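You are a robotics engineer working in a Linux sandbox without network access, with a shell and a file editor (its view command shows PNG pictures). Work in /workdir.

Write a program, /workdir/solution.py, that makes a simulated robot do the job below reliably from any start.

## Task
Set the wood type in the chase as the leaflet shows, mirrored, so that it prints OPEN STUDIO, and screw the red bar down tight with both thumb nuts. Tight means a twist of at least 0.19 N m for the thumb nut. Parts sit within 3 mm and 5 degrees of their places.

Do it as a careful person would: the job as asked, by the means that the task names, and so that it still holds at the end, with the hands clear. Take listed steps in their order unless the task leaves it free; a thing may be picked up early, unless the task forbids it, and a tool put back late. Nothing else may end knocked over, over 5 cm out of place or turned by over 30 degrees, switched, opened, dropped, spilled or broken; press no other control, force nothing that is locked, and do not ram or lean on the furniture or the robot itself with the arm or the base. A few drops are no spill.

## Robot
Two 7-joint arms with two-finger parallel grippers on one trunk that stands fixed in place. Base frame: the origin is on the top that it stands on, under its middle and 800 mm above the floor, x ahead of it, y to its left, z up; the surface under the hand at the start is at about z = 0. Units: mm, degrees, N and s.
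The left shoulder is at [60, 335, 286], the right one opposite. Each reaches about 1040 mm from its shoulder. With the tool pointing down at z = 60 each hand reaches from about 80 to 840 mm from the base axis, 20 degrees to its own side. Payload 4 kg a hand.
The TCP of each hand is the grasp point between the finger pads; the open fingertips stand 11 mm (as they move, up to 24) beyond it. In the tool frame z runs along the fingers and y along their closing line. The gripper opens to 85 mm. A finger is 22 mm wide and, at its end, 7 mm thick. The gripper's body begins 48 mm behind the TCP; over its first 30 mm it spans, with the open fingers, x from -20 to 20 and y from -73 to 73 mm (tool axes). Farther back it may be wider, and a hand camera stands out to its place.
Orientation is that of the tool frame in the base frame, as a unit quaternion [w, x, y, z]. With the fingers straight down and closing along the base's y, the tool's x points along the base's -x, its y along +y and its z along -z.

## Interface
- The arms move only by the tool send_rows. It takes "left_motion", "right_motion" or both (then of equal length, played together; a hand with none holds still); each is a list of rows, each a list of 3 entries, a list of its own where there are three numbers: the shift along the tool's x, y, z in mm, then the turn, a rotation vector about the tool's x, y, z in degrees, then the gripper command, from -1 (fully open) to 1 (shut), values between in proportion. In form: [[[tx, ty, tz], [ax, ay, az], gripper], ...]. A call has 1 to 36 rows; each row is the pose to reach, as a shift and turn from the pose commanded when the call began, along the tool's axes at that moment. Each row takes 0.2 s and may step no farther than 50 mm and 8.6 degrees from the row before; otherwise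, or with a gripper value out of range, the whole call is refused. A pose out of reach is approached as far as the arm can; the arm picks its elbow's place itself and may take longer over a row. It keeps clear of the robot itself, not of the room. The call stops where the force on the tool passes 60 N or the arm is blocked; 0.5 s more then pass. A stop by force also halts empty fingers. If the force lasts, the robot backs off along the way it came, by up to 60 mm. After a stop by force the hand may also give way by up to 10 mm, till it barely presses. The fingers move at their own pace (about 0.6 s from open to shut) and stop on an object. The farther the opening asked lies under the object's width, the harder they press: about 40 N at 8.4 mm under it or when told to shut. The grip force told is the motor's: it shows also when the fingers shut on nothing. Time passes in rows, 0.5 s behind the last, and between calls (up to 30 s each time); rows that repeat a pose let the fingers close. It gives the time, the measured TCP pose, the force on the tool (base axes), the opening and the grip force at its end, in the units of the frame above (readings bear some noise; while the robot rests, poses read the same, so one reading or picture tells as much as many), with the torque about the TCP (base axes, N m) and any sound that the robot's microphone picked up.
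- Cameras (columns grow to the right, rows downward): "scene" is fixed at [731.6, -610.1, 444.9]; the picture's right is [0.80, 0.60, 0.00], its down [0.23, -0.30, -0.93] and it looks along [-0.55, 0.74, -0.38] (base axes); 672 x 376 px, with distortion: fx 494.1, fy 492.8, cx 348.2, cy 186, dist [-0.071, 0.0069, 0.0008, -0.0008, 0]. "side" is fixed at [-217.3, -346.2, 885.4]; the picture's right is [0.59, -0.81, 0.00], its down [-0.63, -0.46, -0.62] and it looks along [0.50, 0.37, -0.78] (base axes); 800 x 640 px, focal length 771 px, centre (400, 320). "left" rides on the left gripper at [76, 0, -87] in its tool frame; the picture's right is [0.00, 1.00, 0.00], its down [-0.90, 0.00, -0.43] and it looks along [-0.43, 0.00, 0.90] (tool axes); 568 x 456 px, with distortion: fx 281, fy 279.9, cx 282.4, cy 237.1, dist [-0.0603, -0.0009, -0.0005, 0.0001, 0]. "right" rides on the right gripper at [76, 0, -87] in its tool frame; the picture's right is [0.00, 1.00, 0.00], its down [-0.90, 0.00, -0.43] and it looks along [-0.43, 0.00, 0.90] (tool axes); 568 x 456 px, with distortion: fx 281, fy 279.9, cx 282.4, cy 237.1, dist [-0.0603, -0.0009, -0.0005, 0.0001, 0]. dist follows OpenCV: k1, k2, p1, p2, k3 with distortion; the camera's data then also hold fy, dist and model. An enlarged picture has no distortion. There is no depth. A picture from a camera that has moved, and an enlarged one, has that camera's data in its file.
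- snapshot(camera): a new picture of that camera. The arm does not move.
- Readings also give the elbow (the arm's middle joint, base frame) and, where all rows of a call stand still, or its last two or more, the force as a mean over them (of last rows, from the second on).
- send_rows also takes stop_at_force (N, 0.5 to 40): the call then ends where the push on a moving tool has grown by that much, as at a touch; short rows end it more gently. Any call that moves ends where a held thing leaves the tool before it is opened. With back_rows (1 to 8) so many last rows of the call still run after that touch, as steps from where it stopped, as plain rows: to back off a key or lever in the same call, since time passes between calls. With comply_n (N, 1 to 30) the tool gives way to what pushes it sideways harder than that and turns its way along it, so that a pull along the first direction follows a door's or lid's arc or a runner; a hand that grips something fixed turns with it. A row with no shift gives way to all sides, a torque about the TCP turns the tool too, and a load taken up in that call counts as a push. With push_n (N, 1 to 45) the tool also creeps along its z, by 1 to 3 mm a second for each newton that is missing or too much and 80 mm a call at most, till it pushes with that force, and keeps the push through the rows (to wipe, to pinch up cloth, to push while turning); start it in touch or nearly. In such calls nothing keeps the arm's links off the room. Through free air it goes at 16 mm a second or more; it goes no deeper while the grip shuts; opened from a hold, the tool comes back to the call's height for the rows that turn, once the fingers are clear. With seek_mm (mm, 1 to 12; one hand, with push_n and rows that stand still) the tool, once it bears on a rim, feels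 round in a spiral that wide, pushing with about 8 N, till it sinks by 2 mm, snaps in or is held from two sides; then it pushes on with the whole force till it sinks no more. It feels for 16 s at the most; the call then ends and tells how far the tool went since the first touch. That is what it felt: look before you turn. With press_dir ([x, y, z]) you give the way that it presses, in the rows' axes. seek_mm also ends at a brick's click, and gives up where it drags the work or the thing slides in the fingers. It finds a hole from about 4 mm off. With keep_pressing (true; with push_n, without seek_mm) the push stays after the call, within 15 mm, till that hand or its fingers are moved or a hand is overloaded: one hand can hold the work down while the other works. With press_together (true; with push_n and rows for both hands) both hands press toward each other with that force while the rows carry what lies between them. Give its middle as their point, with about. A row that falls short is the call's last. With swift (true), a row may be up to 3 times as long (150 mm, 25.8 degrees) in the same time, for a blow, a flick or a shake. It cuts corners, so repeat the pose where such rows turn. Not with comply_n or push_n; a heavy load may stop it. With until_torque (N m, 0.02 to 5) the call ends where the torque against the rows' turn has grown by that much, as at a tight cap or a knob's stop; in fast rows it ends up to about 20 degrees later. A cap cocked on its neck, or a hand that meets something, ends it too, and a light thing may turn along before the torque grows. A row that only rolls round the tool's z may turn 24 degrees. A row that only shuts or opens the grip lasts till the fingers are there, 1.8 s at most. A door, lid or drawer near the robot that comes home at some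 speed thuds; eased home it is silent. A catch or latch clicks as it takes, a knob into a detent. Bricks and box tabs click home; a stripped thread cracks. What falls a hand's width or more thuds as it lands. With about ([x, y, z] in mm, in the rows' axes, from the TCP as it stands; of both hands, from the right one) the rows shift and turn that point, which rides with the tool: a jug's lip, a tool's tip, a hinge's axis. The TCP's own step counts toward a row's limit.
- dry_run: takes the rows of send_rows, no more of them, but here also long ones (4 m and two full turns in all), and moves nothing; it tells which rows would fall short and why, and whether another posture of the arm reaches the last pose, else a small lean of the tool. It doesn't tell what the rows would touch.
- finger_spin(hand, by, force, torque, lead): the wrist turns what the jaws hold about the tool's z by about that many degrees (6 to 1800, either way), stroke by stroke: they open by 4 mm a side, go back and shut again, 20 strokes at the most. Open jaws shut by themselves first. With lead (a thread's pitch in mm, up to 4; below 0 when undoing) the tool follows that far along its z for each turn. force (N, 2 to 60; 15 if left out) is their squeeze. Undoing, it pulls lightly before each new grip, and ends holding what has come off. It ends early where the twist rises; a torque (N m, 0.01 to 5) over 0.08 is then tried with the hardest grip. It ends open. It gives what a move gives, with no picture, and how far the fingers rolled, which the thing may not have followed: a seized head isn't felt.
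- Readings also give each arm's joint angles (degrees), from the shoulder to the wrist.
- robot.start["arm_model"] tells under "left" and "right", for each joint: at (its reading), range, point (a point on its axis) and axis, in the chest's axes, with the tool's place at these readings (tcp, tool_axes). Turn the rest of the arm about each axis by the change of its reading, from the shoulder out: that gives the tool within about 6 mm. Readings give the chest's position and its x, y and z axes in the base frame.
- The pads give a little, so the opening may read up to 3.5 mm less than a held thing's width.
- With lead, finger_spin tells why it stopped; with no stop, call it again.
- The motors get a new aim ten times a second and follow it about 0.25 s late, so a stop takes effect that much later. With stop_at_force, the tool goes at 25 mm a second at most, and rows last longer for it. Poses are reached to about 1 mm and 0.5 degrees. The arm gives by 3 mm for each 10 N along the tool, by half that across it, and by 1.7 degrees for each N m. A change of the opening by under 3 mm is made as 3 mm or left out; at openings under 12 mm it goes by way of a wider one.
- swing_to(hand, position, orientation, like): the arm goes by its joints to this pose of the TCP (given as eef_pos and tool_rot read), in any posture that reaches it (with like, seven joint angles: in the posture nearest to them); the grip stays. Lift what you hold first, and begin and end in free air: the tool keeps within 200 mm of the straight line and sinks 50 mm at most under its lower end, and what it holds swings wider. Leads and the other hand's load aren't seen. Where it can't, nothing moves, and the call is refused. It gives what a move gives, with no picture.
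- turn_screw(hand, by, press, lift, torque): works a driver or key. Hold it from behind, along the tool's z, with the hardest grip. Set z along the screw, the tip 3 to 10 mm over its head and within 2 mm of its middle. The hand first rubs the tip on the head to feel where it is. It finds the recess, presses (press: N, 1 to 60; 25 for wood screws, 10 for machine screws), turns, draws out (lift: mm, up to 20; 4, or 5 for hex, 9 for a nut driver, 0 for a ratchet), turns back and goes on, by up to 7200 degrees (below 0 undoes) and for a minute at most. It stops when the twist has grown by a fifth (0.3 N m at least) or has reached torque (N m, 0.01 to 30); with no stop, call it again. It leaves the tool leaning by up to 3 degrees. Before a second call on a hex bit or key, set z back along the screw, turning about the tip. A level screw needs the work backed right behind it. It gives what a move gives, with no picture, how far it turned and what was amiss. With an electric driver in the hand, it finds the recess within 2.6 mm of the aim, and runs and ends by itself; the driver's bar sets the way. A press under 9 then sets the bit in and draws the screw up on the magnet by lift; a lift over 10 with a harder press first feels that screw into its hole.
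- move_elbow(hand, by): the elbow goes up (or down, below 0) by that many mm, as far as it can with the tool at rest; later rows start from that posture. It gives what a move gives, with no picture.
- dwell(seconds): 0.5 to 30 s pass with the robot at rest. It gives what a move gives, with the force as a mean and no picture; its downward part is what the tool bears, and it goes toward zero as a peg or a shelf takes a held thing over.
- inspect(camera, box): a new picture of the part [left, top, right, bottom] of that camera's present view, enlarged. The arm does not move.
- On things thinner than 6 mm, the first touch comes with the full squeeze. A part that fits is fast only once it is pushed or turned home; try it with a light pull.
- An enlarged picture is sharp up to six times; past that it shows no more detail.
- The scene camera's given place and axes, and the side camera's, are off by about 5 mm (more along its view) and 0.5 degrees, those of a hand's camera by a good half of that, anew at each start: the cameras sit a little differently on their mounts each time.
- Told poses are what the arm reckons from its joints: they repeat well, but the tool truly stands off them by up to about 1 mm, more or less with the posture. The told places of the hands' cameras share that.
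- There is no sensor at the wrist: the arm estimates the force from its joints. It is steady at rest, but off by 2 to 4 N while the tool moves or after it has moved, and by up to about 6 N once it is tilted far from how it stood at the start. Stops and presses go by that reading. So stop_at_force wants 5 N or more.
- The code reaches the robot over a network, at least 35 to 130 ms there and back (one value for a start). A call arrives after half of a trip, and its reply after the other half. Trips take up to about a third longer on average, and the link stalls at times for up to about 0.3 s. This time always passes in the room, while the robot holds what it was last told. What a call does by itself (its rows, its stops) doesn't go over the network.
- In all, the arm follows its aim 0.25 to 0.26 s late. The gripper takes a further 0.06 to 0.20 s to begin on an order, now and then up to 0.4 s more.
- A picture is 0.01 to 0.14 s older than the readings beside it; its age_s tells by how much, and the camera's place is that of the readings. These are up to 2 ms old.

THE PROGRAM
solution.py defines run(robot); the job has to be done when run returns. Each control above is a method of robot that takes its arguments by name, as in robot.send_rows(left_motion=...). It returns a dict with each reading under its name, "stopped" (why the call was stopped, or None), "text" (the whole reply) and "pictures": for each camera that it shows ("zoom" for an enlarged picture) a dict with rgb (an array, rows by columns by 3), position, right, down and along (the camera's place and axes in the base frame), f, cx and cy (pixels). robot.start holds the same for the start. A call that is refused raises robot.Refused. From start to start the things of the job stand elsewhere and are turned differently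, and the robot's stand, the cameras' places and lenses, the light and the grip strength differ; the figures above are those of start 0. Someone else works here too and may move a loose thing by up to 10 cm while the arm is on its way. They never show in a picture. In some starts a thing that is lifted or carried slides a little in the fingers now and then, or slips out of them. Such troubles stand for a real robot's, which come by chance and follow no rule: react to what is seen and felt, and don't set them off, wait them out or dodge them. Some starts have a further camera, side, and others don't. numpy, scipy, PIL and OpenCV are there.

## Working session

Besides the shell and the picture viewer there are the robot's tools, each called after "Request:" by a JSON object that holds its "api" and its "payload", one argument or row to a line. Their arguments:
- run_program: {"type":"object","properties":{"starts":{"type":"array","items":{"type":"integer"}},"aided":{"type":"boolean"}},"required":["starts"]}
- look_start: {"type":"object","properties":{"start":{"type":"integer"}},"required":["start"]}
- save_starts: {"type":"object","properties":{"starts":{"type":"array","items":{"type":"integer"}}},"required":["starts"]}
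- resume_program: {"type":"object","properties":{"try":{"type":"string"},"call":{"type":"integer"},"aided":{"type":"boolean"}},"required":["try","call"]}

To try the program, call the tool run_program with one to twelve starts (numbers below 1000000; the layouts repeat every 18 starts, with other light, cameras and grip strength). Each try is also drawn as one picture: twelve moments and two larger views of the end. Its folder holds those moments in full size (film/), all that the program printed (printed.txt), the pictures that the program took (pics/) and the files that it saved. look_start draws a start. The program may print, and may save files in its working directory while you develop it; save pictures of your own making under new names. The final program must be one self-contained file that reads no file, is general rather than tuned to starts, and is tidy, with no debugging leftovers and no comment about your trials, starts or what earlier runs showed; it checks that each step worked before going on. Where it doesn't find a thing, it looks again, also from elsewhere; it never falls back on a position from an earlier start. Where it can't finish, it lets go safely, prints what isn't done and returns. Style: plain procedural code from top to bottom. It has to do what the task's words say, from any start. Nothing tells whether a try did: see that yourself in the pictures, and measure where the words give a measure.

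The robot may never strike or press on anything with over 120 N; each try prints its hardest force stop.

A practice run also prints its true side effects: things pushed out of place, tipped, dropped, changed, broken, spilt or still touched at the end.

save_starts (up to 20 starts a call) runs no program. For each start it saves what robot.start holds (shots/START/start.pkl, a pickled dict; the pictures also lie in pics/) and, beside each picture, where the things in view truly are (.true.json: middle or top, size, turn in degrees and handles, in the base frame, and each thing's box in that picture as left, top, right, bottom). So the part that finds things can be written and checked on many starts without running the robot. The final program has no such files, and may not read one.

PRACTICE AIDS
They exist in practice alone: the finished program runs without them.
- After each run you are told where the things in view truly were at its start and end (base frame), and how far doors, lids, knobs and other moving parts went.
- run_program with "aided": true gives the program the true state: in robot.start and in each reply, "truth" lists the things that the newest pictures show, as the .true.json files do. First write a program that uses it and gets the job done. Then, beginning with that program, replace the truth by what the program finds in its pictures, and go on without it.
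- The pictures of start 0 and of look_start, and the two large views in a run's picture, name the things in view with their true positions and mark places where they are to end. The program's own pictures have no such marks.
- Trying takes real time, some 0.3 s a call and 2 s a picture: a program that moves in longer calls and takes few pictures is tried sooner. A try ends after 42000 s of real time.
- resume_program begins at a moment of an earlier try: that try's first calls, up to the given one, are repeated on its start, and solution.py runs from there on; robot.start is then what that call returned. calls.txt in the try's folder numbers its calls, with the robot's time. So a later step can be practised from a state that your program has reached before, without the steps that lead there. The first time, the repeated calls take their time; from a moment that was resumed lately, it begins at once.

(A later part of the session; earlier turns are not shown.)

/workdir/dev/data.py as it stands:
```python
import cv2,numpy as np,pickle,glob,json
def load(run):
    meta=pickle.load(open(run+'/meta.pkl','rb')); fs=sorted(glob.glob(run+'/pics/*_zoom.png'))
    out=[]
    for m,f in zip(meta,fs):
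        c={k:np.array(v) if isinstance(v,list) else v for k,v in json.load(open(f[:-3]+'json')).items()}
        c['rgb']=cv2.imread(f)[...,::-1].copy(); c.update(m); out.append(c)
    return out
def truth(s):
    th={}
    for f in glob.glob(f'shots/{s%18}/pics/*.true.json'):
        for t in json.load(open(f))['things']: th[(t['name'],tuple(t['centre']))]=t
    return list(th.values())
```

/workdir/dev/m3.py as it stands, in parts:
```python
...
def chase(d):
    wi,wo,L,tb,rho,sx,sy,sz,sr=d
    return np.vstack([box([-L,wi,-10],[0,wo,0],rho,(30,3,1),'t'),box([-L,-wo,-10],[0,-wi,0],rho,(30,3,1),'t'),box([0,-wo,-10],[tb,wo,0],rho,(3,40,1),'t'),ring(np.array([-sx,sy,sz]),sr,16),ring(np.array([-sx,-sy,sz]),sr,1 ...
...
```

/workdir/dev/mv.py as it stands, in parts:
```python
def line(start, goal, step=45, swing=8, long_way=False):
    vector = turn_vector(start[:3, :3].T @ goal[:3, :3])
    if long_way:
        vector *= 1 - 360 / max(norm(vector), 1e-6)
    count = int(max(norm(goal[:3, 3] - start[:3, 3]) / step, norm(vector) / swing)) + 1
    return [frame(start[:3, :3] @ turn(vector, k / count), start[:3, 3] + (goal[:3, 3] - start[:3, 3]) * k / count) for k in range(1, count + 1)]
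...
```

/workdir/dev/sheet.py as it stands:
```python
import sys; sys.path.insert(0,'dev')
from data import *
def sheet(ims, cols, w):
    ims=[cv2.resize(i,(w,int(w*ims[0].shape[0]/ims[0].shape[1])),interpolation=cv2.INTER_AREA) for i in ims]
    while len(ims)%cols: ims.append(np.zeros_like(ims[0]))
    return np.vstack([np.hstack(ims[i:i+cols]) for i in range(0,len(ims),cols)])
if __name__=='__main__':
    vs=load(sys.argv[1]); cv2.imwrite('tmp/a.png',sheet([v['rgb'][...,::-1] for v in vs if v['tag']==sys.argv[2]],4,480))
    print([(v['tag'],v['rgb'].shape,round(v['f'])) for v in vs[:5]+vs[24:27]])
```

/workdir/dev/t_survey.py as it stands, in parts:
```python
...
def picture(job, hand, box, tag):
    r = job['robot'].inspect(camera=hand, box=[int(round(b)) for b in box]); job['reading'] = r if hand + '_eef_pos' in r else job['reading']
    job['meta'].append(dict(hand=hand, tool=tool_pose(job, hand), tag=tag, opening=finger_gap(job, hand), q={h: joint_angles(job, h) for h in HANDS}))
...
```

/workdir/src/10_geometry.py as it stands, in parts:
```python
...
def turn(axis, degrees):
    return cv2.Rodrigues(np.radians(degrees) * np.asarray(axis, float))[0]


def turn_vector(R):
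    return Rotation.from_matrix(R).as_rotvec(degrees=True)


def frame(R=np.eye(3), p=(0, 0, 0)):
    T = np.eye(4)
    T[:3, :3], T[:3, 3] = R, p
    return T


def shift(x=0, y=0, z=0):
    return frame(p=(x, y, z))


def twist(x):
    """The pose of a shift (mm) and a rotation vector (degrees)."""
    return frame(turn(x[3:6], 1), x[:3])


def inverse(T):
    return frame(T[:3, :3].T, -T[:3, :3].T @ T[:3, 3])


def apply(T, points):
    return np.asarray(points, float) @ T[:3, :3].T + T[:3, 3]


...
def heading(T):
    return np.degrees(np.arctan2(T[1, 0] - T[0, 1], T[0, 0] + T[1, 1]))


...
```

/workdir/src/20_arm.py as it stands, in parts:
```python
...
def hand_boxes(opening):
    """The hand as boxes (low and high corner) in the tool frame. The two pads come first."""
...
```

View /workdir/tmp/a.png

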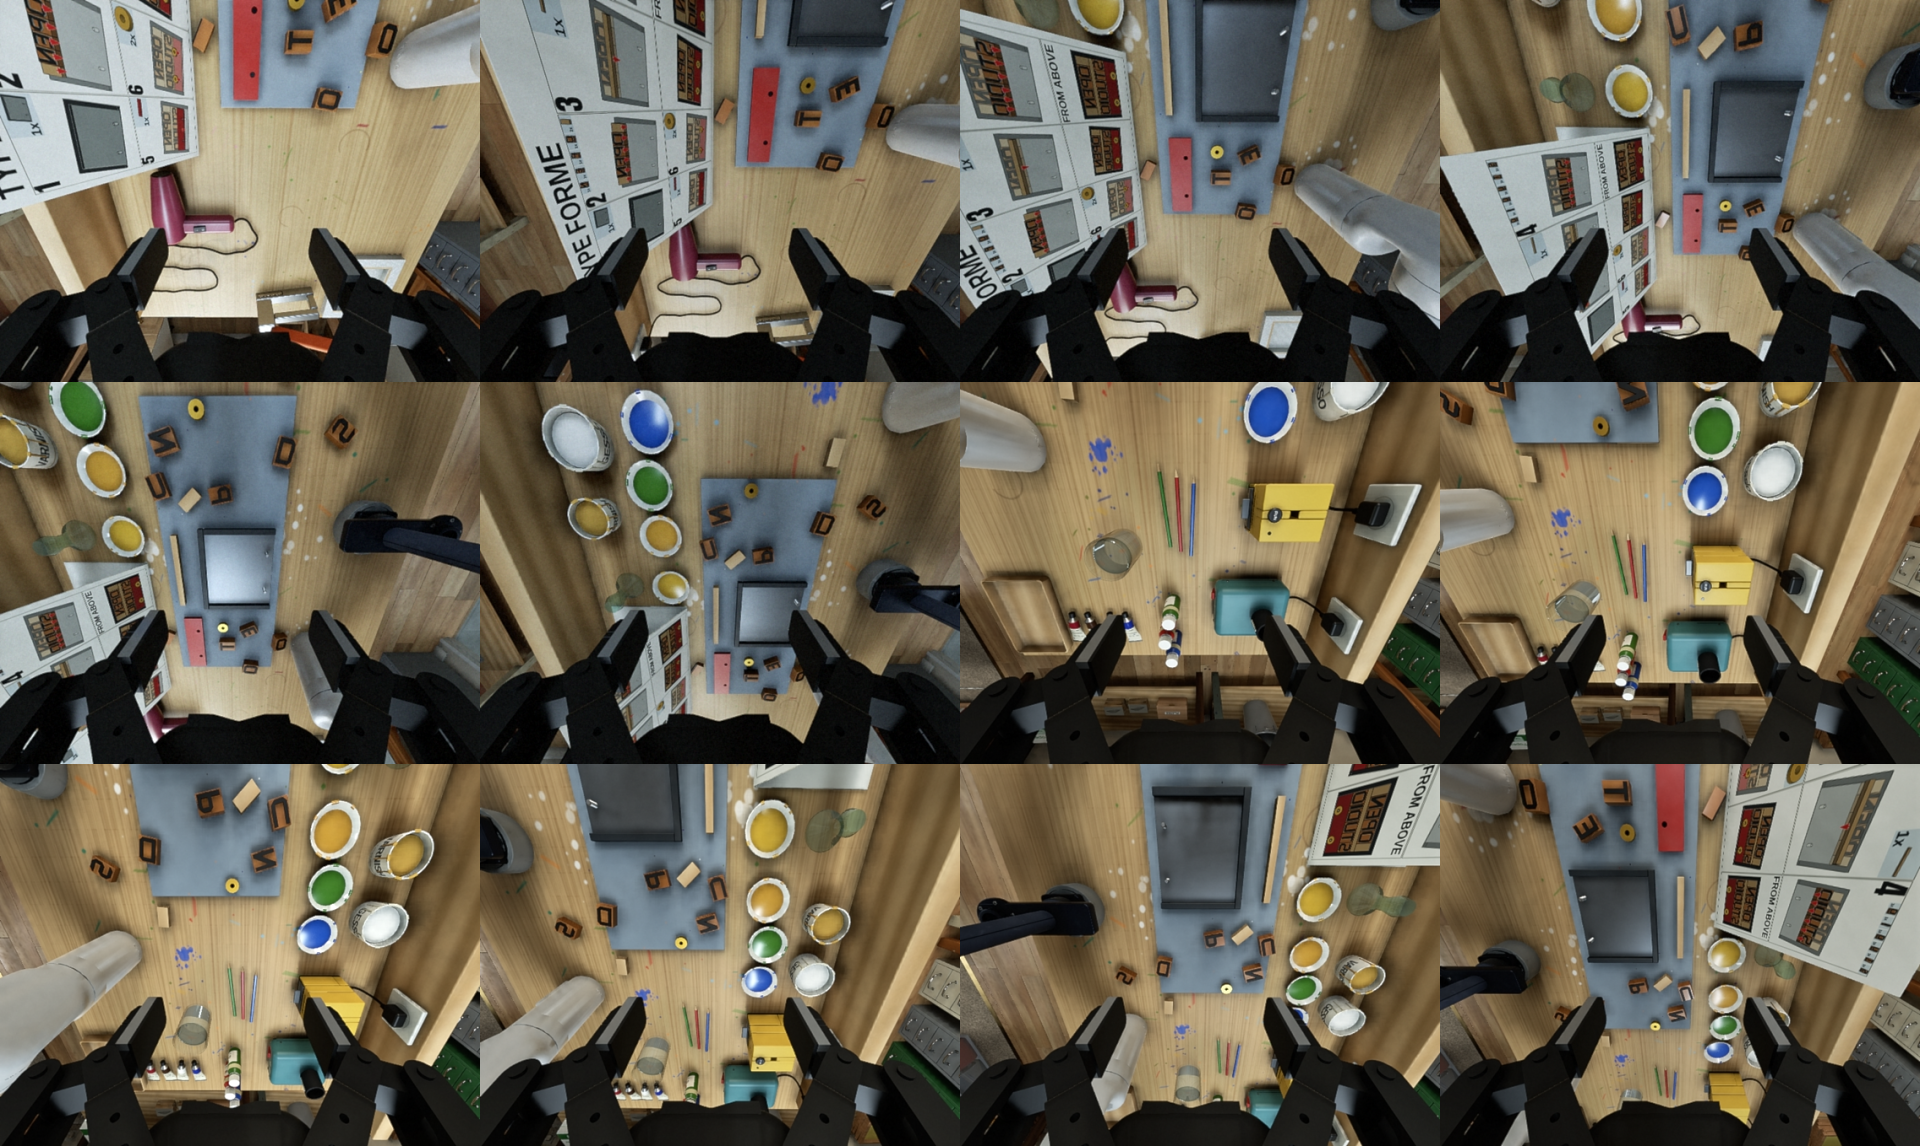

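```bash
cd /workdir && python3 -c "
import sys; sys.path.insert(0,'dev')
from sheet import *
vs=[v for v in load('runs/010_start0') if v['tag']=='tile']
cv2.imwrite('tmp/a.png',sheet([v['rgb'][...,::-1] for v in vs[3:9]+vs[24:30]],3,568))
"
```

```text
(no output)
```

View /workdir/tmp/a.png

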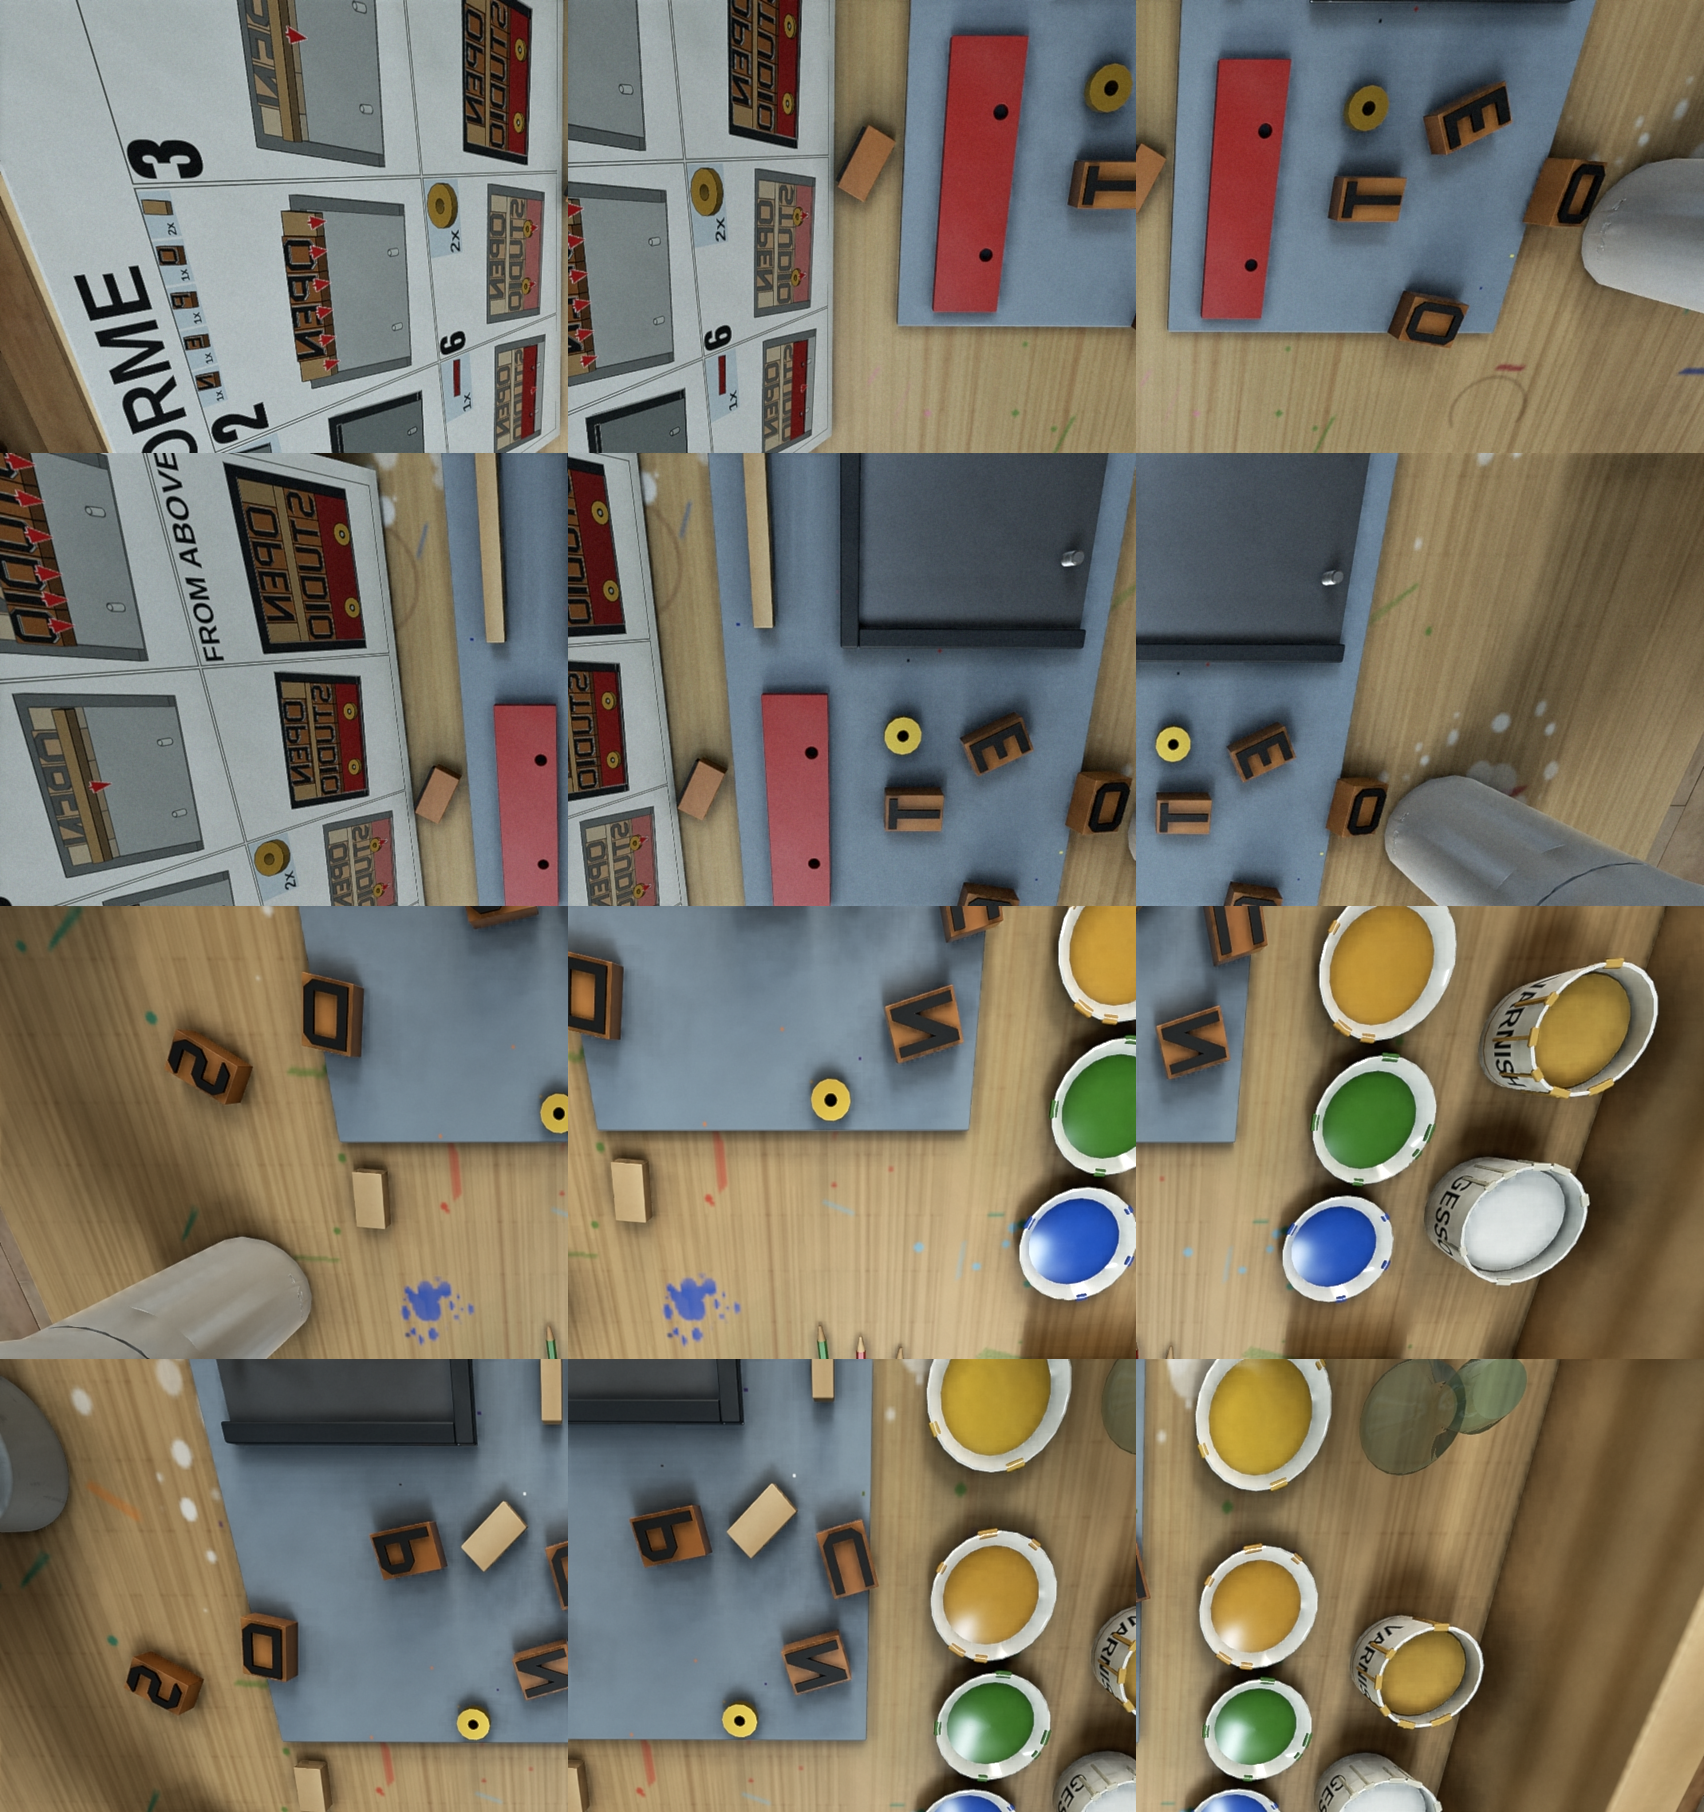

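```bash
cd /workdir
cat > src/30_models.py <<'EOF'


# ---------------------------------------------------------------- models of the things

def rectangle(x, y, width, height):
    return [(x + i * width / 2, y + j * height / 2) for i, j in ((1, 1), (-1, 1), (-1, -1), (1, -1))]


def circle(x, y, radius):
    return [(x + radius * np.cos(a), y + radius * np.sin(a)) for a in np.radians(np.arange(0, 360, 22.5))]


def glyph(letter):
    """The outlines of a mirrored letter: counter-clockwise round the ink, clockwise round a counter."""
    a, b, s, c = WIDTHS[letter] / 2 - 2.35, 18.8, 6.3, 5.6
    counter = rectangle(0, 0, 2 * (a - s), 2 * (b - s))[::-1]
    half = {"O": [(a, c - b), (a, b - c), (a - c, b), (c - a, b)],
            "I": [(a, -b), (a, b)],
            "N": [(a, -b), (a, b), (a - s, b), (s - a, -4.8), (s - a, b)],
            "S": [(a, c - b), (a, s - b), (s - a, s - b), (s - a, -s / 2), (a - c, -s / 2), (a, c - s / 2),
                  (a, b - c), (a - c, b), (c - a, b)]}
    if letter in half:
        return [half[letter] + [(-x, -y) for x, y in half[letter]]] + [counter] * (letter == "O")
    return {"D": [[(a, b), (c - a, b), (-a, b - c), (-a, c - b), (c - a, -b), (a, -b)], counter],
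            "U": [[(-a, b), (-a, c - b), (c - a, -b), (a - c, -b), (a, c - b), (a, b), (a - s, b), (a - s, s - b),
                   (s - a, s - b), (s - a, b)]],
            "P": [[(a, b), (c - a, b), (-a, b - c), (-a, 1.1), (c - a, -4.6), (a - s, -4.6), (a - s, -b), (a, -b)],
                  rectangle(0, 7.1, 2 * (a - s), 10.8)[::-1]],
            "E": [[(a, b), (-a, b), (-a, b - s), (a - s, b - s), (a - s, s / 2), (3.2 - a, s / 2), (3.2 - a, -s / 2),
                   (a - s, -s / 2), (a - s, s - b), (-a, s - b), (-a, -b), (a, -b)]],
            "T": [[(a, b), (-a, b), (-a, b - s), (-s / 2, b - s), (-s / 2, -b), (s / 2, -b), (s / 2, b - s),
                   (a, b - s)]]}[letter]


def prism(outline, bottom, top, step, colour, style="free", radius=0.0):
    """The marks on an upright prism's edges and sides.

    A mark is a row: its place, the edge's direction, the normals of the two faces that meet there, the edge's radius,
    the fewest and the most of these faces that face the camera when the mark shows, and its colour (0 on an edge).
    A "relief" shows its top edge at the back and its foot in front; a "hole" shows only its rim.
    """
    ring = np.c_[outline, np.zeros(len(outline))]
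    sides = np.roll(ring, -1, 0) - ring
    normals = np.cross(sides, Z) / norm(sides, axis=1)[:, None]
    marks = []
    for corner, side, out, before in zip(ring, sides, normals, np.roll(normals, 1, 0)):
        count = max(round(norm(side) / step), 1)
        for p in corner + np.outer((np.arange(count) + 0.5) / count, side):
            along = side / norm(side)
            marks.append(np.r_[p + top * Z, along, out, Z, radius, 1, 1 if style == "relief" else 2, 0])
            if style == "relief":
                marks.append(np.r_[p + bottom * Z, along, out, Z, 0, 2, 2, 0])
            else:
                marks.append(np.r_[p + bottom * Z, along, out, -Z, radius, 2 if style == "hole" else 1, 2, 0])
            if style != "hole":
                marks.append(np.r_[p + (top + bottom) / 2 * Z, along, out, out, 0, 2, 2, colour])
        if style == "free":
            sharp = out @ before < 0.5
            for z in np.arange(bottom + step / 2, top, step):
                marks.append(np.r_[corner + z * Z, Z, out, before, radius * sharp, 1, 1 + sharp, 0])
    return marks


def patch(outlines, z, normal, step, colour):
    """The colour marks on the level face within these outlines."""
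    shapes = [np.float32(outline) for outline in outlines]
    low, high = np.vstack(shapes).min(0), np.vstack(shapes).max(0)
    marks = []
    for x, y in product(*(np.arange(a + 1.3, b, step) for a, b in zip(low, high))):
        depths = np.array([cv2.pointPolygonTest(shape, (float(x), float(y)), True) for shape in shapes])
        if (depths > 0).sum() % 2 and np.abs(depths).min() > 1:
            marks.append(np.r_[x, y, z, X, normal, normal, 0, 2, 2, colour])
    return marks


def make_marks(kind):
    """All marks of a thing in its own frame, shuffled."""
    width, length, height = SIZES[kind]
    body, top = rectangle(0, 0, width, length), height / 2
    if kind == "chase":
        walls = [(-149, -97), (12, -97), (12, 97), (-149, 97), (-149, 85), (0, 85), (0, -85), (-149, -85)]
        marks = prism(walls, 0, WALL, 5, INK, "relief", 1) + patch([walls], WALL, Z, 8, INK)
        for x, y, z in STUDS:
            marks += prism(circle(x, y, 3), z, z, 5, INK, "hole")
    elif kind in WIDTHS:
        ink = glyph(kind)
        marks = prism(body, -top, top - RELIEF, 4, WOOD, radius=0.5) + patch([body], -top, -Z, 6, WOOD)
        marks += patch(ink, top, Z, 3.5, INK) + patch([body] + ink, top - RELIEF, Z, 3.5, WOOD)
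        for outline in ink:
            marks += prism(outline, top - RELIEF, top, 3.5, INK, "relief")
    else:
        colour = {"nut": BRASS, "bar": RED}.get(kind, PALE)
        holes = {"nut": [circle(0, 0, 4)], "bar": [circle(x, -11, 4.5) for x in (-44, 44)]}.get(kind, [])
        body = circle(0, 0, width / 2) if kind == "nut" else body
        step = 6 if width > 100 else 3
        marks = prism(body, -top, top, step, colour, radius=0.5)
        marks += patch([body] + holes, top, Z, 1.5 * step, colour) + patch([body] + holes, -top, -Z, 1.5 * step, colour)
        for hole in holes:
            marks += prism(hole[::-1], -top, top, step, colour, "hole")
    return np.random.default_rng(0).permutation(np.array(marks))
EOF
cat > src/00_head.py <<'EOF'
"""Sets OPEN STUDIO in wood type, mirrored, in the chase and screws the red bar down. Units: mm, degrees, N."""
from itertools import product

import cv2
import numpy as np
from numpy.linalg import norm
from scipy.spatial.transform import Rotation

X, Y, Z = np.eye(3)

# The robot.
HANDS = ("right", "left")
SIDE = {"right": -1, "left": 1}
DOWN = np.diag([-1.0, 1.0, -1.0])
JOINT_LIMITS = np.array([160, 110, 75, 144, 130, 112, 165])

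# The things. A part's frame is at its middle, with y toward a letter's top. The chase's frame is on its floor, at the
# middle of the head wall, with x toward the head.
WIDTHS = {"O": 34, "P": 30, "E": 26, "N": 33, "S": 29, "T": 28, "U": 31, "D": 32, "I": 13}
SIZES = {letter: (width, 42, 23) for letter, width in WIDTHS.items()}
SIZES.update(spacer=(22, 42, 16), strip=(169, 13, 16), bar=(169, 46, 9), nut=(26, 26, 13), chase=(161, 194, 12))
RELIEF, WALL = 3, 12
STUDS = np.array([(-133.1, -44, 21.7), (-133.1, 44, 21.7)])

# A picture is read into maps: eight for the directions of edges, then one for each colour.
INK, WOOD, PALE, BRASS, RED = range(8, 13)
EOF
cat > dev/lib.py <<'EOF'
import glob,sys,time,pickle,json
sys.path.insert(0,'/workdir/dev')
for _f in sorted(glob.glob('/workdir/src/*.py')): exec(compile(open(_f).read(),_f,'exec'))
np.set_printoptions(precision=2,suppress=True,linewidth=200)
from data import load,truth
from sheet import sheet
RUNS={int(r.split('start')[1]):r for r in glob.glob('/workdir/runs/01[012]_start*')}
def kind_of(name):
    if name.startswith('letter'): return name.split()[1].upper()
    return name.split()[-1]
EOF
cat > /tmp/t.py <<'EOF'
exec(open('dev/lib.py').read())
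im=np.zeros((500,1800,3),np.uint8)
for i,k in enumerate('OPENSTUDI'):
    m=make_marks(k); print(k,len(m),(m[:,15]==0).sum(),end='; ')
    for r in m:
        p=(int(100+200*i+r[0]*5),int(150-r[1]*5))
        if r[2]>8.4:
            cv2.circle(im,p,2,{0:(255,255,255),8:(255,0,0),9:(0,128,255)}[int(r[15])],-1)
            if r[15]==0: cv2.line(im,p,(int(p[0]+8*r[6]),int(p[1]-8*r[7])),(0,255,0))
for k in ('spacer','strip','bar','nut','chase'): print(k,len(make_marks(k)))
cv2.imwrite('tmp/a.png',im[:300])
EOF
python3 /tmp/t.py; python3 - <<'EOF'
import pickle
v=pickle.load(open('/workdir/runs/005_start7/pics.pkl','rb'))
print(type(v),len(v)); print([ (k if isinstance(k,str) else '') for k in v][:20] if isinstance(v,dict) else v[0].keys())
EOF
```

```text
O 441 208; P 386 188; E 354 182; N 436 212; S 382 192; T 340 158; U 399 196; D 426 206; I 236 124; spacer 236
strip 268
bar 470
nut 224
chase 748
<class 'list'> 55
dict_keys(['position', 'right', 'down', 'along', 'f', 'cx', 'cy', 'age_s', 'rgb', 'tool', 'tag', 'hand', 'P'])
```

View /workdir/tmp/a.png

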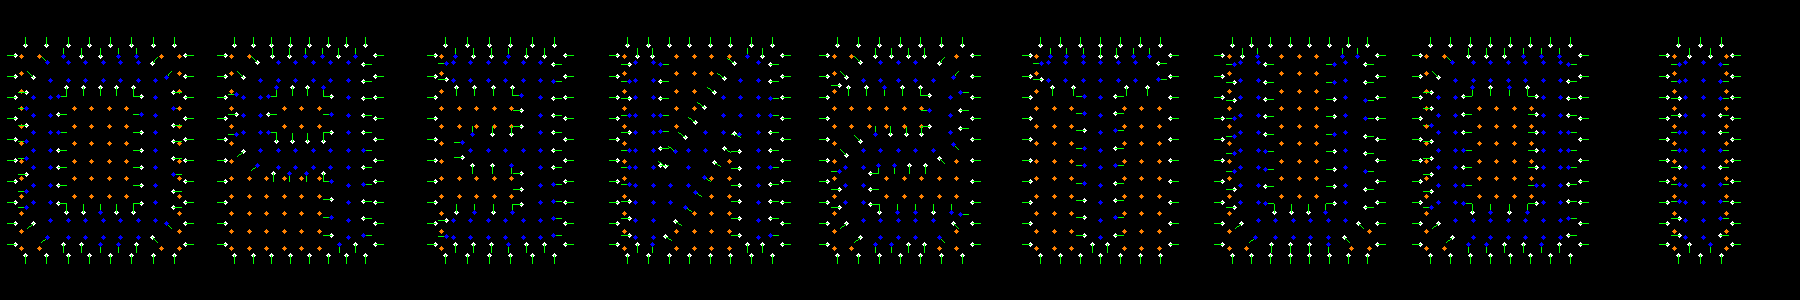

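```bash
cd /workdir && cat > src/40_vision.py <<'EOF'


# ---------------------------------------------------------------- matching models to pictures

def camera(job, view):
    """The pose of a view's camera, with its mount's error taken out."""
    return view["told"] @ job["mounts"][view["hand"]]


def pixels(view, points):
    """Where points, given in the camera's frame, lie in a picture."""
    return points[..., :2] / np.maximum(points[..., 2:], 1) * view["f"] + view["middle"]


def inside(view, places, border):
    return ((places > border) & (places < np.array(view["rgb"].shape[1::-1]) - 1 - border)).all(-1)


def hidden(points, eye, solids):
    """Which points lie behind or in one of the solids (a pose and a box's corners), seen from the eye."""
    behind = np.zeros(len(points), bool)
    for T, low, high in solids:
        start = apply(inverse(T), eye)
        ray = apply(inverse(T), points) - start + 1e-9
        a, b = (low - start) / ray, (high - start) / ray
        enter, leave = np.minimum(a, b).max(1), np.maximum(a, b).min(1)
        behind |= (enter < leave) & (enter < 1) & (leave > 0)
    return behind


def facing(marks, eyes):
    """For eyes given in the model's frame: which marks show, and whether both of their faces do."""
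    count = sum(eyes @ marks[:, k:k + 3].T > (marks[:, :3] * marks[:, k:k + 3]).sum(1) for k in (6, 9))
    return (count >= marks[:, 13]) & (count <= marks[:, 14]), count == 2


def shown_marks(job, view, kind, pose, solids):
    """The marks of a thing that a view shows. A mark on a rounded edge moves to where that edge is seen."""
    marks, seen_from = job["marks"][kind], camera(job, view)
    eye = apply(inverse(pose), seen_from[:3, 3])
    shows, both = facing(marks, eye)
    marks, both = marks[shows], both[shows]
    out = marks[:, 6:9] + marks[:, 9:12]
    grazing = np.cross(eye - marks[:, :3], marks[:, 3:6])
    grazing *= (np.sign((grazing * out).sum(1)) / norm(grazing, axis=1))[:, None]
    marks[:, :3] += marks[:, 12:13] * (np.where(both[:, None], out * 0.707, grazing) - out)
    points = apply(pose, marks[:, :3])
    keep = inside(view, pixels(view, apply(inverse(seen_from), points)), 4)
    return marks[keep & ~hidden(points, seen_from[:3, 3], view["solids"] + solids)]


def edge_planes(view, marks, M, reach):
    """Finds the picture's edge near each edge mark; M takes the marks into the camera's frame.

    Gives the marks' places and the normals of the planes through the camera and those edges.
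    """
    marks = marks[marks[:, 15] == 0]
    if not len(marks):
        return np.zeros((2, 0, 3))
    points = apply(M, marks[:, :3])
    places = pixels(view, points)
    along = pixels(view, apply(M, marks[:, :3] + marks[:, 3:6])) - places
    along /= norm(along, axis=1)[:, None]
    across = along[:, ::-1] * (1, -1)
    span = np.maximum(reach * view["f"] / points[:, 2:], 1.5)
    steps = np.arange(-int(span.max()) - 3, int(span.max()) + 4)
    grid = places[:, None] + steps[:, None] * across[:, None]
    profile = sum(cv2.remap(view["tone"], np.float32(grid + k * along[:, None]), None, cv2.INTER_LINEAR,
                            borderMode=cv2.BORDER_REPLICATE) for k in (-2, 0, 2)) / 3
    rise, steps = norm(profile[:, 2:] - profile[:, :-2], axis=2), steps[2:-2]
    before, here, after = rise[:, :-2], rise[:, 1:-1], rise[:, 2:]
    merit = (here > np.maximum(before, 0.04)) & (here >= after) & (np.abs(steps) <= span + 0.5)
    merit = merit * np.sqrt(here) * np.exp(-(steps / span) ** 2)
    best = np.arange(len(marks)), merit.argmax(1)
    offset = steps[best[1]] + (before - after)[best] / np.minimum(2 * (before - 2 * here + after)[best], -1e-6)
    rays = np.c_[places + offset[:, None] * across - view["middle"], np.full(len(marks), view["f"])]
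    normals = np.cross(rays, np.c_[along, np.zeros(len(marks))])
    return np.array([marks[:, :3], normals / norm(normals, axis=1)[:, None]])[:, merit[best] > 0]


def adjust(views, marks, placings, stiffness, reaches):
    """Finds the unknowns x for which placings(x), a model's pose in each camera's frame, lays its edges on the pictures'."""
    x, stiffness = np.zeros(len(stiffness)), np.square(stiffness)
    for reach in reaches:
        planes = [edge_planes(*sight, reach) for sight in zip(views, marks, placings(x))]
        misses = np.array([np.concatenate([(apply(M, points) * normals).sum(1)
                                           for M, (points, normals) in zip(placings(x + nudge), planes)])
                           for nudge in 1e-3 * np.eye(len(x) + 1, len(x), -1)])
        J, step = 1e3 * (misses[1:] - misses[0]), np.zeros(len(x))
        for _ in range(6):
            weighted = J / (1 + ((misses[0] + step @ J) * 4 / reach) ** 2) ** 2
            step = -np.linalg.solve(weighted @ J.T + np.diag(stiffness), weighted @ misses[0] + stiffness * x)
        x = x + step
    return x


def refine(job, views, kind, pose, solids=(), stiffness=FREE, reaches=(3, 2, 1.2, 0.8), axes=np.eye(3)):
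    """A thing's pose, fitted to the edges in the views. The stiffness holds its shifts and turns along the axes."""
    pivot = frame(axes, pose[:3, 3])
    rest, before = inverse(pivot) @ pose, [inverse(camera(job, view)) @ pivot for view in views]
    marks = [shown_marks(job, view, kind, pose, list(solids)) for view in views]
    x = adjust(views, marks, lambda x: np.array(before) @ twist(x) @ rest, stiffness, reaches)
    return pivot @ twist(x) @ rest


def calibrate(job, views):
    """Fits the chase's pose and both cameras' mounts to views of the chase."""
    for reaches in ((8, 6, 4, 3), (2, 1.2, 0.8, 0.6)):
        marks = [shown_marks(job, view, "chase", job["chase"], []) for view in views]
        before = [inverse(camera(job, view)) @ job["chase"] for view in views]
        own = [slice(6, 12) if view["hand"] == HANDS[0] else slice(12, 18) for view in views]
        x = adjust(views, marks, lambda x: [inverse(twist(x[k])) @ M @ twist(x[:6]) for k, M in zip(own, before)],
                   (0.01, 0.01, 0.3, 100, 100, 0.01) + (0.1, 0.1, 0.1, 0.5, 0.5, 0.5) * 2, reaches)
        job["chase"] = job["chase"] @ twist(x[:6])
        for hand, error in zip(HANDS, x[6:].reshape(2, 6)):
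            job["mounts"][hand] = job["mounts"][hand] @ twist(error)


def make_view(picture, hand, tool, opening):
    rgb = picture["rgb"]
    told = frame(np.array([picture["right"], picture["down"], picture["along"]]).T, picture["position"])
    told[:3, :3] = Rotation.from_matrix(told[:3, :3]).as_matrix()
    return {"rgb": rgb, "tone": np.log(cv2.GaussianBlur(np.float32(rgb), (0, 0), 0.7) + 40), "hand": hand, "told": told,
            "f": picture["f"], "middle": np.array([picture["cx"], picture["cy"]]) - 0.5,
            "solids": [(tool, low - 1, high + 1) for low, high in hand_boxes(opening)[:7]]}
EOF
cat >> src/00_head.py <<'EOF'

# How firmly a fit holds a pose's shifts and turns.
FREE = (0.05,) * 6
LEVEL = (0.05, 0.05, 100, 100, 100, 0.05)
EOF
cat >> dev/lib.py <<'EOF'
_MARKS={k:make_marks(k) for k in SIZES}
def offline(s):
    job=dict(marks=_MARKS,mounts={h:np.eye(4) for h in HANDS})
    views=[]
    for p in load(RUNS[s]):
        v=make_view(p,p['hand'],p['tool'],p['opening']); v['tag']=p['tag']; v['q']=p['q']; v['tool']=p['tool']; views.append(v)
    return job,views
def true_chase(s):
    c=[t for t in truth(s) if 'strip' in t['name']][0]['centre']; return shift(c[0]-63,c[1],12)
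def true_pose(t): return frame(turn(Z,t['yaw']),t['centre'])
def overlay(job,v,things,k=1,solids=[]):
    im=cv2.resize(v['rgb'][...,::-1],None,fx=k,fy=k,interpolation=cv2.INTER_CUBIC)
    for kind,pose in things:
        m=shown_marks(job,v,kind,pose,solids); m=m[m[:,15]==0]
        for p in pixels(v,apply(inverse(camera(job,v))@pose,m[:,:3])): cv2.circle(im,tuple((((p+.5)*k-.5)*16).astype(int)),12,(0,255,0),-1,cv2.LINE_AA,4)
    return im
def crop(job,v,im,P,half,size=300):
    k=im.shape[1]/v['rgb'].shape[1]; c=apply(inverse(camera(job,v)),P); u=(pixels(v,c)+.5)*k; r=half*v['f']/c[2]*k
    return cv2.warpAffine(im,np.array([[2*r/size,0,u[0]-r],[0,2*r/size,u[1]-r]]),(size,size),flags=cv2.INTER_LINEAR|cv2.WARP_INVERSE_MAP)
EOF
cat > /tmp/t.py <<'EOF'
exec(open('dev/lib.py').read())
cal={}
for s in range(18):
    job,views=offline(s); job['chase']=true_chase(s); t=time.time()
    cv=[v for v in views if v['tag'] in('chase','studs')]
    calibrate(job,cv)
    r=[]
    for v in cv:
        M=inverse(camera(job,v))@job['chase']; P,N=edge_planes(v,shown_marks(job,v,'chase',job['chase'],[]),M,.6); r.append(np.median(abs((apply(M,P)*N).sum(1))))
    print(s,'%.1fs'%(time.time()-t),job['chase'][:3,3]-true_chase(s)[:3,3],'%.2f'%heading(job['chase']),[np.r_[m[:3,3],turn_vector(m[:3,:3])] for m in job['mounts'].values()],'%.2f %.2f'%(np.mean(r),max(r)))
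    cal[s]=(job['chase'],job['mounts'])
pickle.dump(cal,open('tmp/cal.pkl','wb'))
EOF
python3 /tmp/t.py
```

```text
0 0.2s [ 1.22  0.29 -2.18] 0.04 [array([ 5.34, -5.  ,  0.65, -0.78, -0.63, -0.59]), array([ 2.09,  0.95,  2.05, -0.2 , -0.4 , -0.32])] 0.37 0.78
1 0.2s [1.51 0.74 0.38] 1.23 [array([-2.37,  0.04,  1.71, -0.08,  0.26, -1.4 ]), array([-2.56, -3.56, -2.16, -0.27,  0.28, -1.19])] 0.21 0.45
2 0.2s [ 1.01  0.9  -2.2 ] 0.23 [array([ 1.76, -1.82,  0.04,  0.21, -0.  , -0.57]), array([-5.8 ,  1.73,  2.25,  0.5 ,  0.53,  0.27])] 0.25 0.38
3 0.2s [ 2.02  1.65 -2.04] 1.66 [array([-2.35,  0.76,  0.04, -0.18,  0.51, -1.53]), array([-1.62,  3.34,  0.76,  0.12,  1.32, -1.7 ])] 0.29 0.68
4 0.2s [ 1.73  1.31 -2.55] 1.71 [array([ 0.05, -1.68, -3.87, -0.11,  0.51, -1.49]), array([-1.16, -4.34,  3.83, -0.31,  0.53, -1.6 ])] 0.34 0.76
5 0.2s [1.54 3.77 2.64] 3.13 [array([-8.28, -5.31, -6.36, -1.75,  1.73, -2.08]), array([-12.26,  -7.85, -11.34,  -1.8 ,   3.07,  -1.68])] 0.35 0.54
6 0.2s [ 2.61 -0.53 -0.78] -0.71 [array([-1.1 ,  6.59,  0.85,  0.87,  0.07,  0.74]), array([ 0.81, -2.1 , -0.83, -0.19, -0.29,  0.35])] 0.31 0.81
7 0.2s [-0.06  0.82 -0.24] 0.84 [array([-0.15, -1.88,  1.64, -0.69,  0.33, -0.67]), array([ 14.93, -11.37,  -4.61,  -2.7 ,  -2.4 ,  -1.43])] 0.34 0.63
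8 0.2s [ 1.72 -0.92 -1.96] -0.39 [array([ 5.91,  3.  ,  4.53,  0.47, -0.66, -0.1 ]), array([-0.53,  0.51, -0.42, -0.24, -0.23,  0.42])] 0.28 0.52
9 0.2s [ 2.53  1.45 -2.03] 1.12 [array([ 1.64,  2.19, -6.93,  0.22,  0.35, -0.89]), array([-2.01, -0.55, -1.32, -0.21,  0.82, -0.71])] 0.30 1.01
10 0.2s [ 1.23 -3.86 -0.07] -2.45 [array([12.81, -2.29,  9.31,  0.18, -2.57,  1.2 ]), array([ 4.66,  0.93, -4.32, -0.56, -1.27,  2.28])] 0.28 0.64
11 0.2s [ 1.51 -0.24 -1.7 ] 0.18 [array([ 5.74, -0.99,  7.9 ,  0.18, -0.46, -0.23]), array([-6.15, -7.35, -2.4 , -1.09,  1.27,  0.55])] 0.32 0.55
12 0.2s [ 1.49 -2.58 -1.7 ] -0.83 [array([ 1.34,  0.52,  4.36,  0.3 , -1.01,  0.51]), array([ 0.48, -2.8 , -3.08, -0.53, -0.29,  0.54])] 0.29 0.66
13 0.2s [ 0.81 -1.88 -2.02] -1.58 [array([ 7.58, -2.22, -4.45,  0.44, -1.96,  0.58]), array([ 4.69,  2.28,  2.15,  0.18, -1.05,  1.23])] 0.32 0.64
14 0.2s [0.88 0.99 0.53] 0.92 [array([-4.7 ,  1.3 , -1.12,  0.36,  0.28, -0.69]), array([-1.13,  1.54,  2.41,  0.28,  0.3 , -0.74])] 0.25 0.44
15 0.2s [ 1.41 -2.83 -2.42] -1.52 [array([ 0.15,  1.74,  2.38,  0.72, -1.09,  1.12]), array([ 0.78, -5.17,  2.44, -0.93, -0.39,  0.85])] 0.31 0.58
16 0.2s [ 0.54 -2.69  0.5 ] -1.55 [array([-1.13,  4.04, -3.88,  0.94, -0.44,  1.38]), array([ 0.08, -1.34, -1.68, -0.36, -0.97,  0.84])] 0.30 0.56
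17 0.2s [0.41 0.27 0.84] 0.31 [array([ 0.04,  1.89, -0.75,  0.23,  0.21, -0.23]), array([ 1.26, -2.76, -0.33, -0.08,  0.21, -0.41])] 0.31 0.59
```

```bash
cd /workdir && cat > src/45_search.py <<'EOF'


def read_maps(tone):
    """How much each pixel looks like an edge in each of eight directions, and like each colour."""
    dx, dy = (cv2.Sobel(tone, -1, *order, scale=1 / 4) for order in ((1, 0), (0, 1)))
    xx, xy, yy = (np.einsum("ijk,ijk->ij", a, b) for a, b in ((dx, dx), (dx, dy), (dy, dy)))
    near = np.ones((3, 3), np.uint8)
    strongest = cv2.dilate(xx + yy, near) + 0.06 ** 2
    maps = [cv2.dilate(np.square((xx * s * s - 2 * xy * s * c + yy * c * c) / strongest), near)
            for c, s in np.float32([(np.cos(a), np.sin(a)) for a in np.arange(8) * np.pi / 8])]
    return np.array(maps + colour_maps(tone))


def colour_maps(tone):
    return [np.ones(tone.shape[:2], np.float32) * 0] * 5


def sweep(job, view, marks, poses, shifts, grain):
    """How well (0 to 1) a view agrees with a model at each of the poses moved by each of the shifts.

    The picture is read at grain mm a pixel; the marks may miss by about as much.
    """
    to_camera = inverse(camera(job, view))
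    M = to_camera @ poses
    centre = M[:, :3, 3].mean(0)
    scale = min(centre[2] / view["f"] / grain, 1.5)
    places = pixels(view, marks[:, :3] @ M[:, :3, :3].swapaxes(1, 2) + M[:, None, :3, 3])
    moves = pixels(view, centre + shifts @ to_camera[:3, :3].T) - pixels(view, centre)
    corner = np.floor(places.min((0, 1)) + moves.min(0) - 3 / scale)
    size = np.ceil(places.max((0, 1)) + moves.max(0) + 3 / scale - corner).astype(int)
    window = cv2.getRectSubPix(view["tone"], size, corner + (size - 1) / 2)
    maps = read_maps(cv2.resize(window, None, fx=scale, fy=scale, interpolation=cv2.INTER_AREA if scale < 1 else cv2.INTER_CUBIC))
    along = pixels(view, (marks[:, :3] + marks[:, 3:6]) @ M[:, :3, :3].swapaxes(1, 2) + M[:, None, :3, 3]) - places
    edge = marks[:, 15] == 0
    layer = np.where(edge, np.round(np.arctan2(along[..., 1], along[..., 0]) * 8 / np.pi) % 8, marks[:, 15])
    first = (np.floor((places - corner + 0.5) * scale) @ (1, maps.shape[2]) + layer * maps[0].size).astype(np.int32)
    steps = (np.round(moves * scale) @ (1, maps.shape[2])).astype(np.int32)
    shows = facing(marks, -np.einsum("nji,nj->ni", M[:, :3, :3], M[:, :3, 3]))[0]
    weights = np.float32(sum(share * (shows & sort) / np.maximum((shows & sort).sum(1, keepdims=True), 1)
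                             for share, sort in ((0.6, edge), (0.4, ~edge))))
    return np.array([weight[seen] @ maps.take(start[seen, None] + steps) for weight, seen, start in zip(weights, shows, first)])


def grid(reach, step, axes=(X, Y)):
    """Shifts along the axes, a step apart and up to the reach."""
    count = round(reach / step)
    return np.array(list(product(range(-count, count + 1), repeat=len(axes)))) * step @ np.array(axes)
EOF
cat > /tmp/t.py <<'EOF'
exec(open('dev/lib.py').read())
ims=[]
for s in (0,5):
    job,views=offline(s); job['chase']=true_chase(s); t=time.time()
    cv=[v for v in views if v['tag'] in('chase','studs')]
    sh=grid(12,1)
    for v in cv[0:8:2]:
        m=_MARKS['chase']; 
        sc=sweep(job,v,m,job['chase'][None],sh,1.0)[0]; p=shift(*sh[sc.argmax()])@job['chase']; print(sc.max(),sh[sc.argmax()])
        p=refine(job,[v],'chase',p,reaches=(1.5,1,.6),stiffness=(.05,.05,.05,100,100,.05)); print(p[:3,3]-job['chase'][:3,3])
        ims.append(overlay(job,v,[('chase',p)],1.0))
cv2.imwrite('tmp/a.png',sheet(ims,4,500))
EOF
python3 /tmp/t.py
```

```text
0.46218684 [-2. -3.  0.]
[-1.45 -2.12 -1.36]
0.47194874 [ 1. -4.  0.]
[ 1.39 -4.27 -0.34]
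0.43897384 [ 3. -2.  0.]
[ 3.72 -3.23 -0.37]
0.46197873 [2. 3. 0.]
[2.03 2.99 0.61]
0.37683687 [1. 4. 0.]
[-0.26  4.59  1.4 ]
0.3852804 [-4.  7.  0.]
[-3.41  6.81 -0.4 ]
0.41053236 [-5. -1.  0.]
[-4.96 -1.11  1.36]
0.38811356 [-2. -5.  0.]
[-2.4  -4.78  1.92]
```

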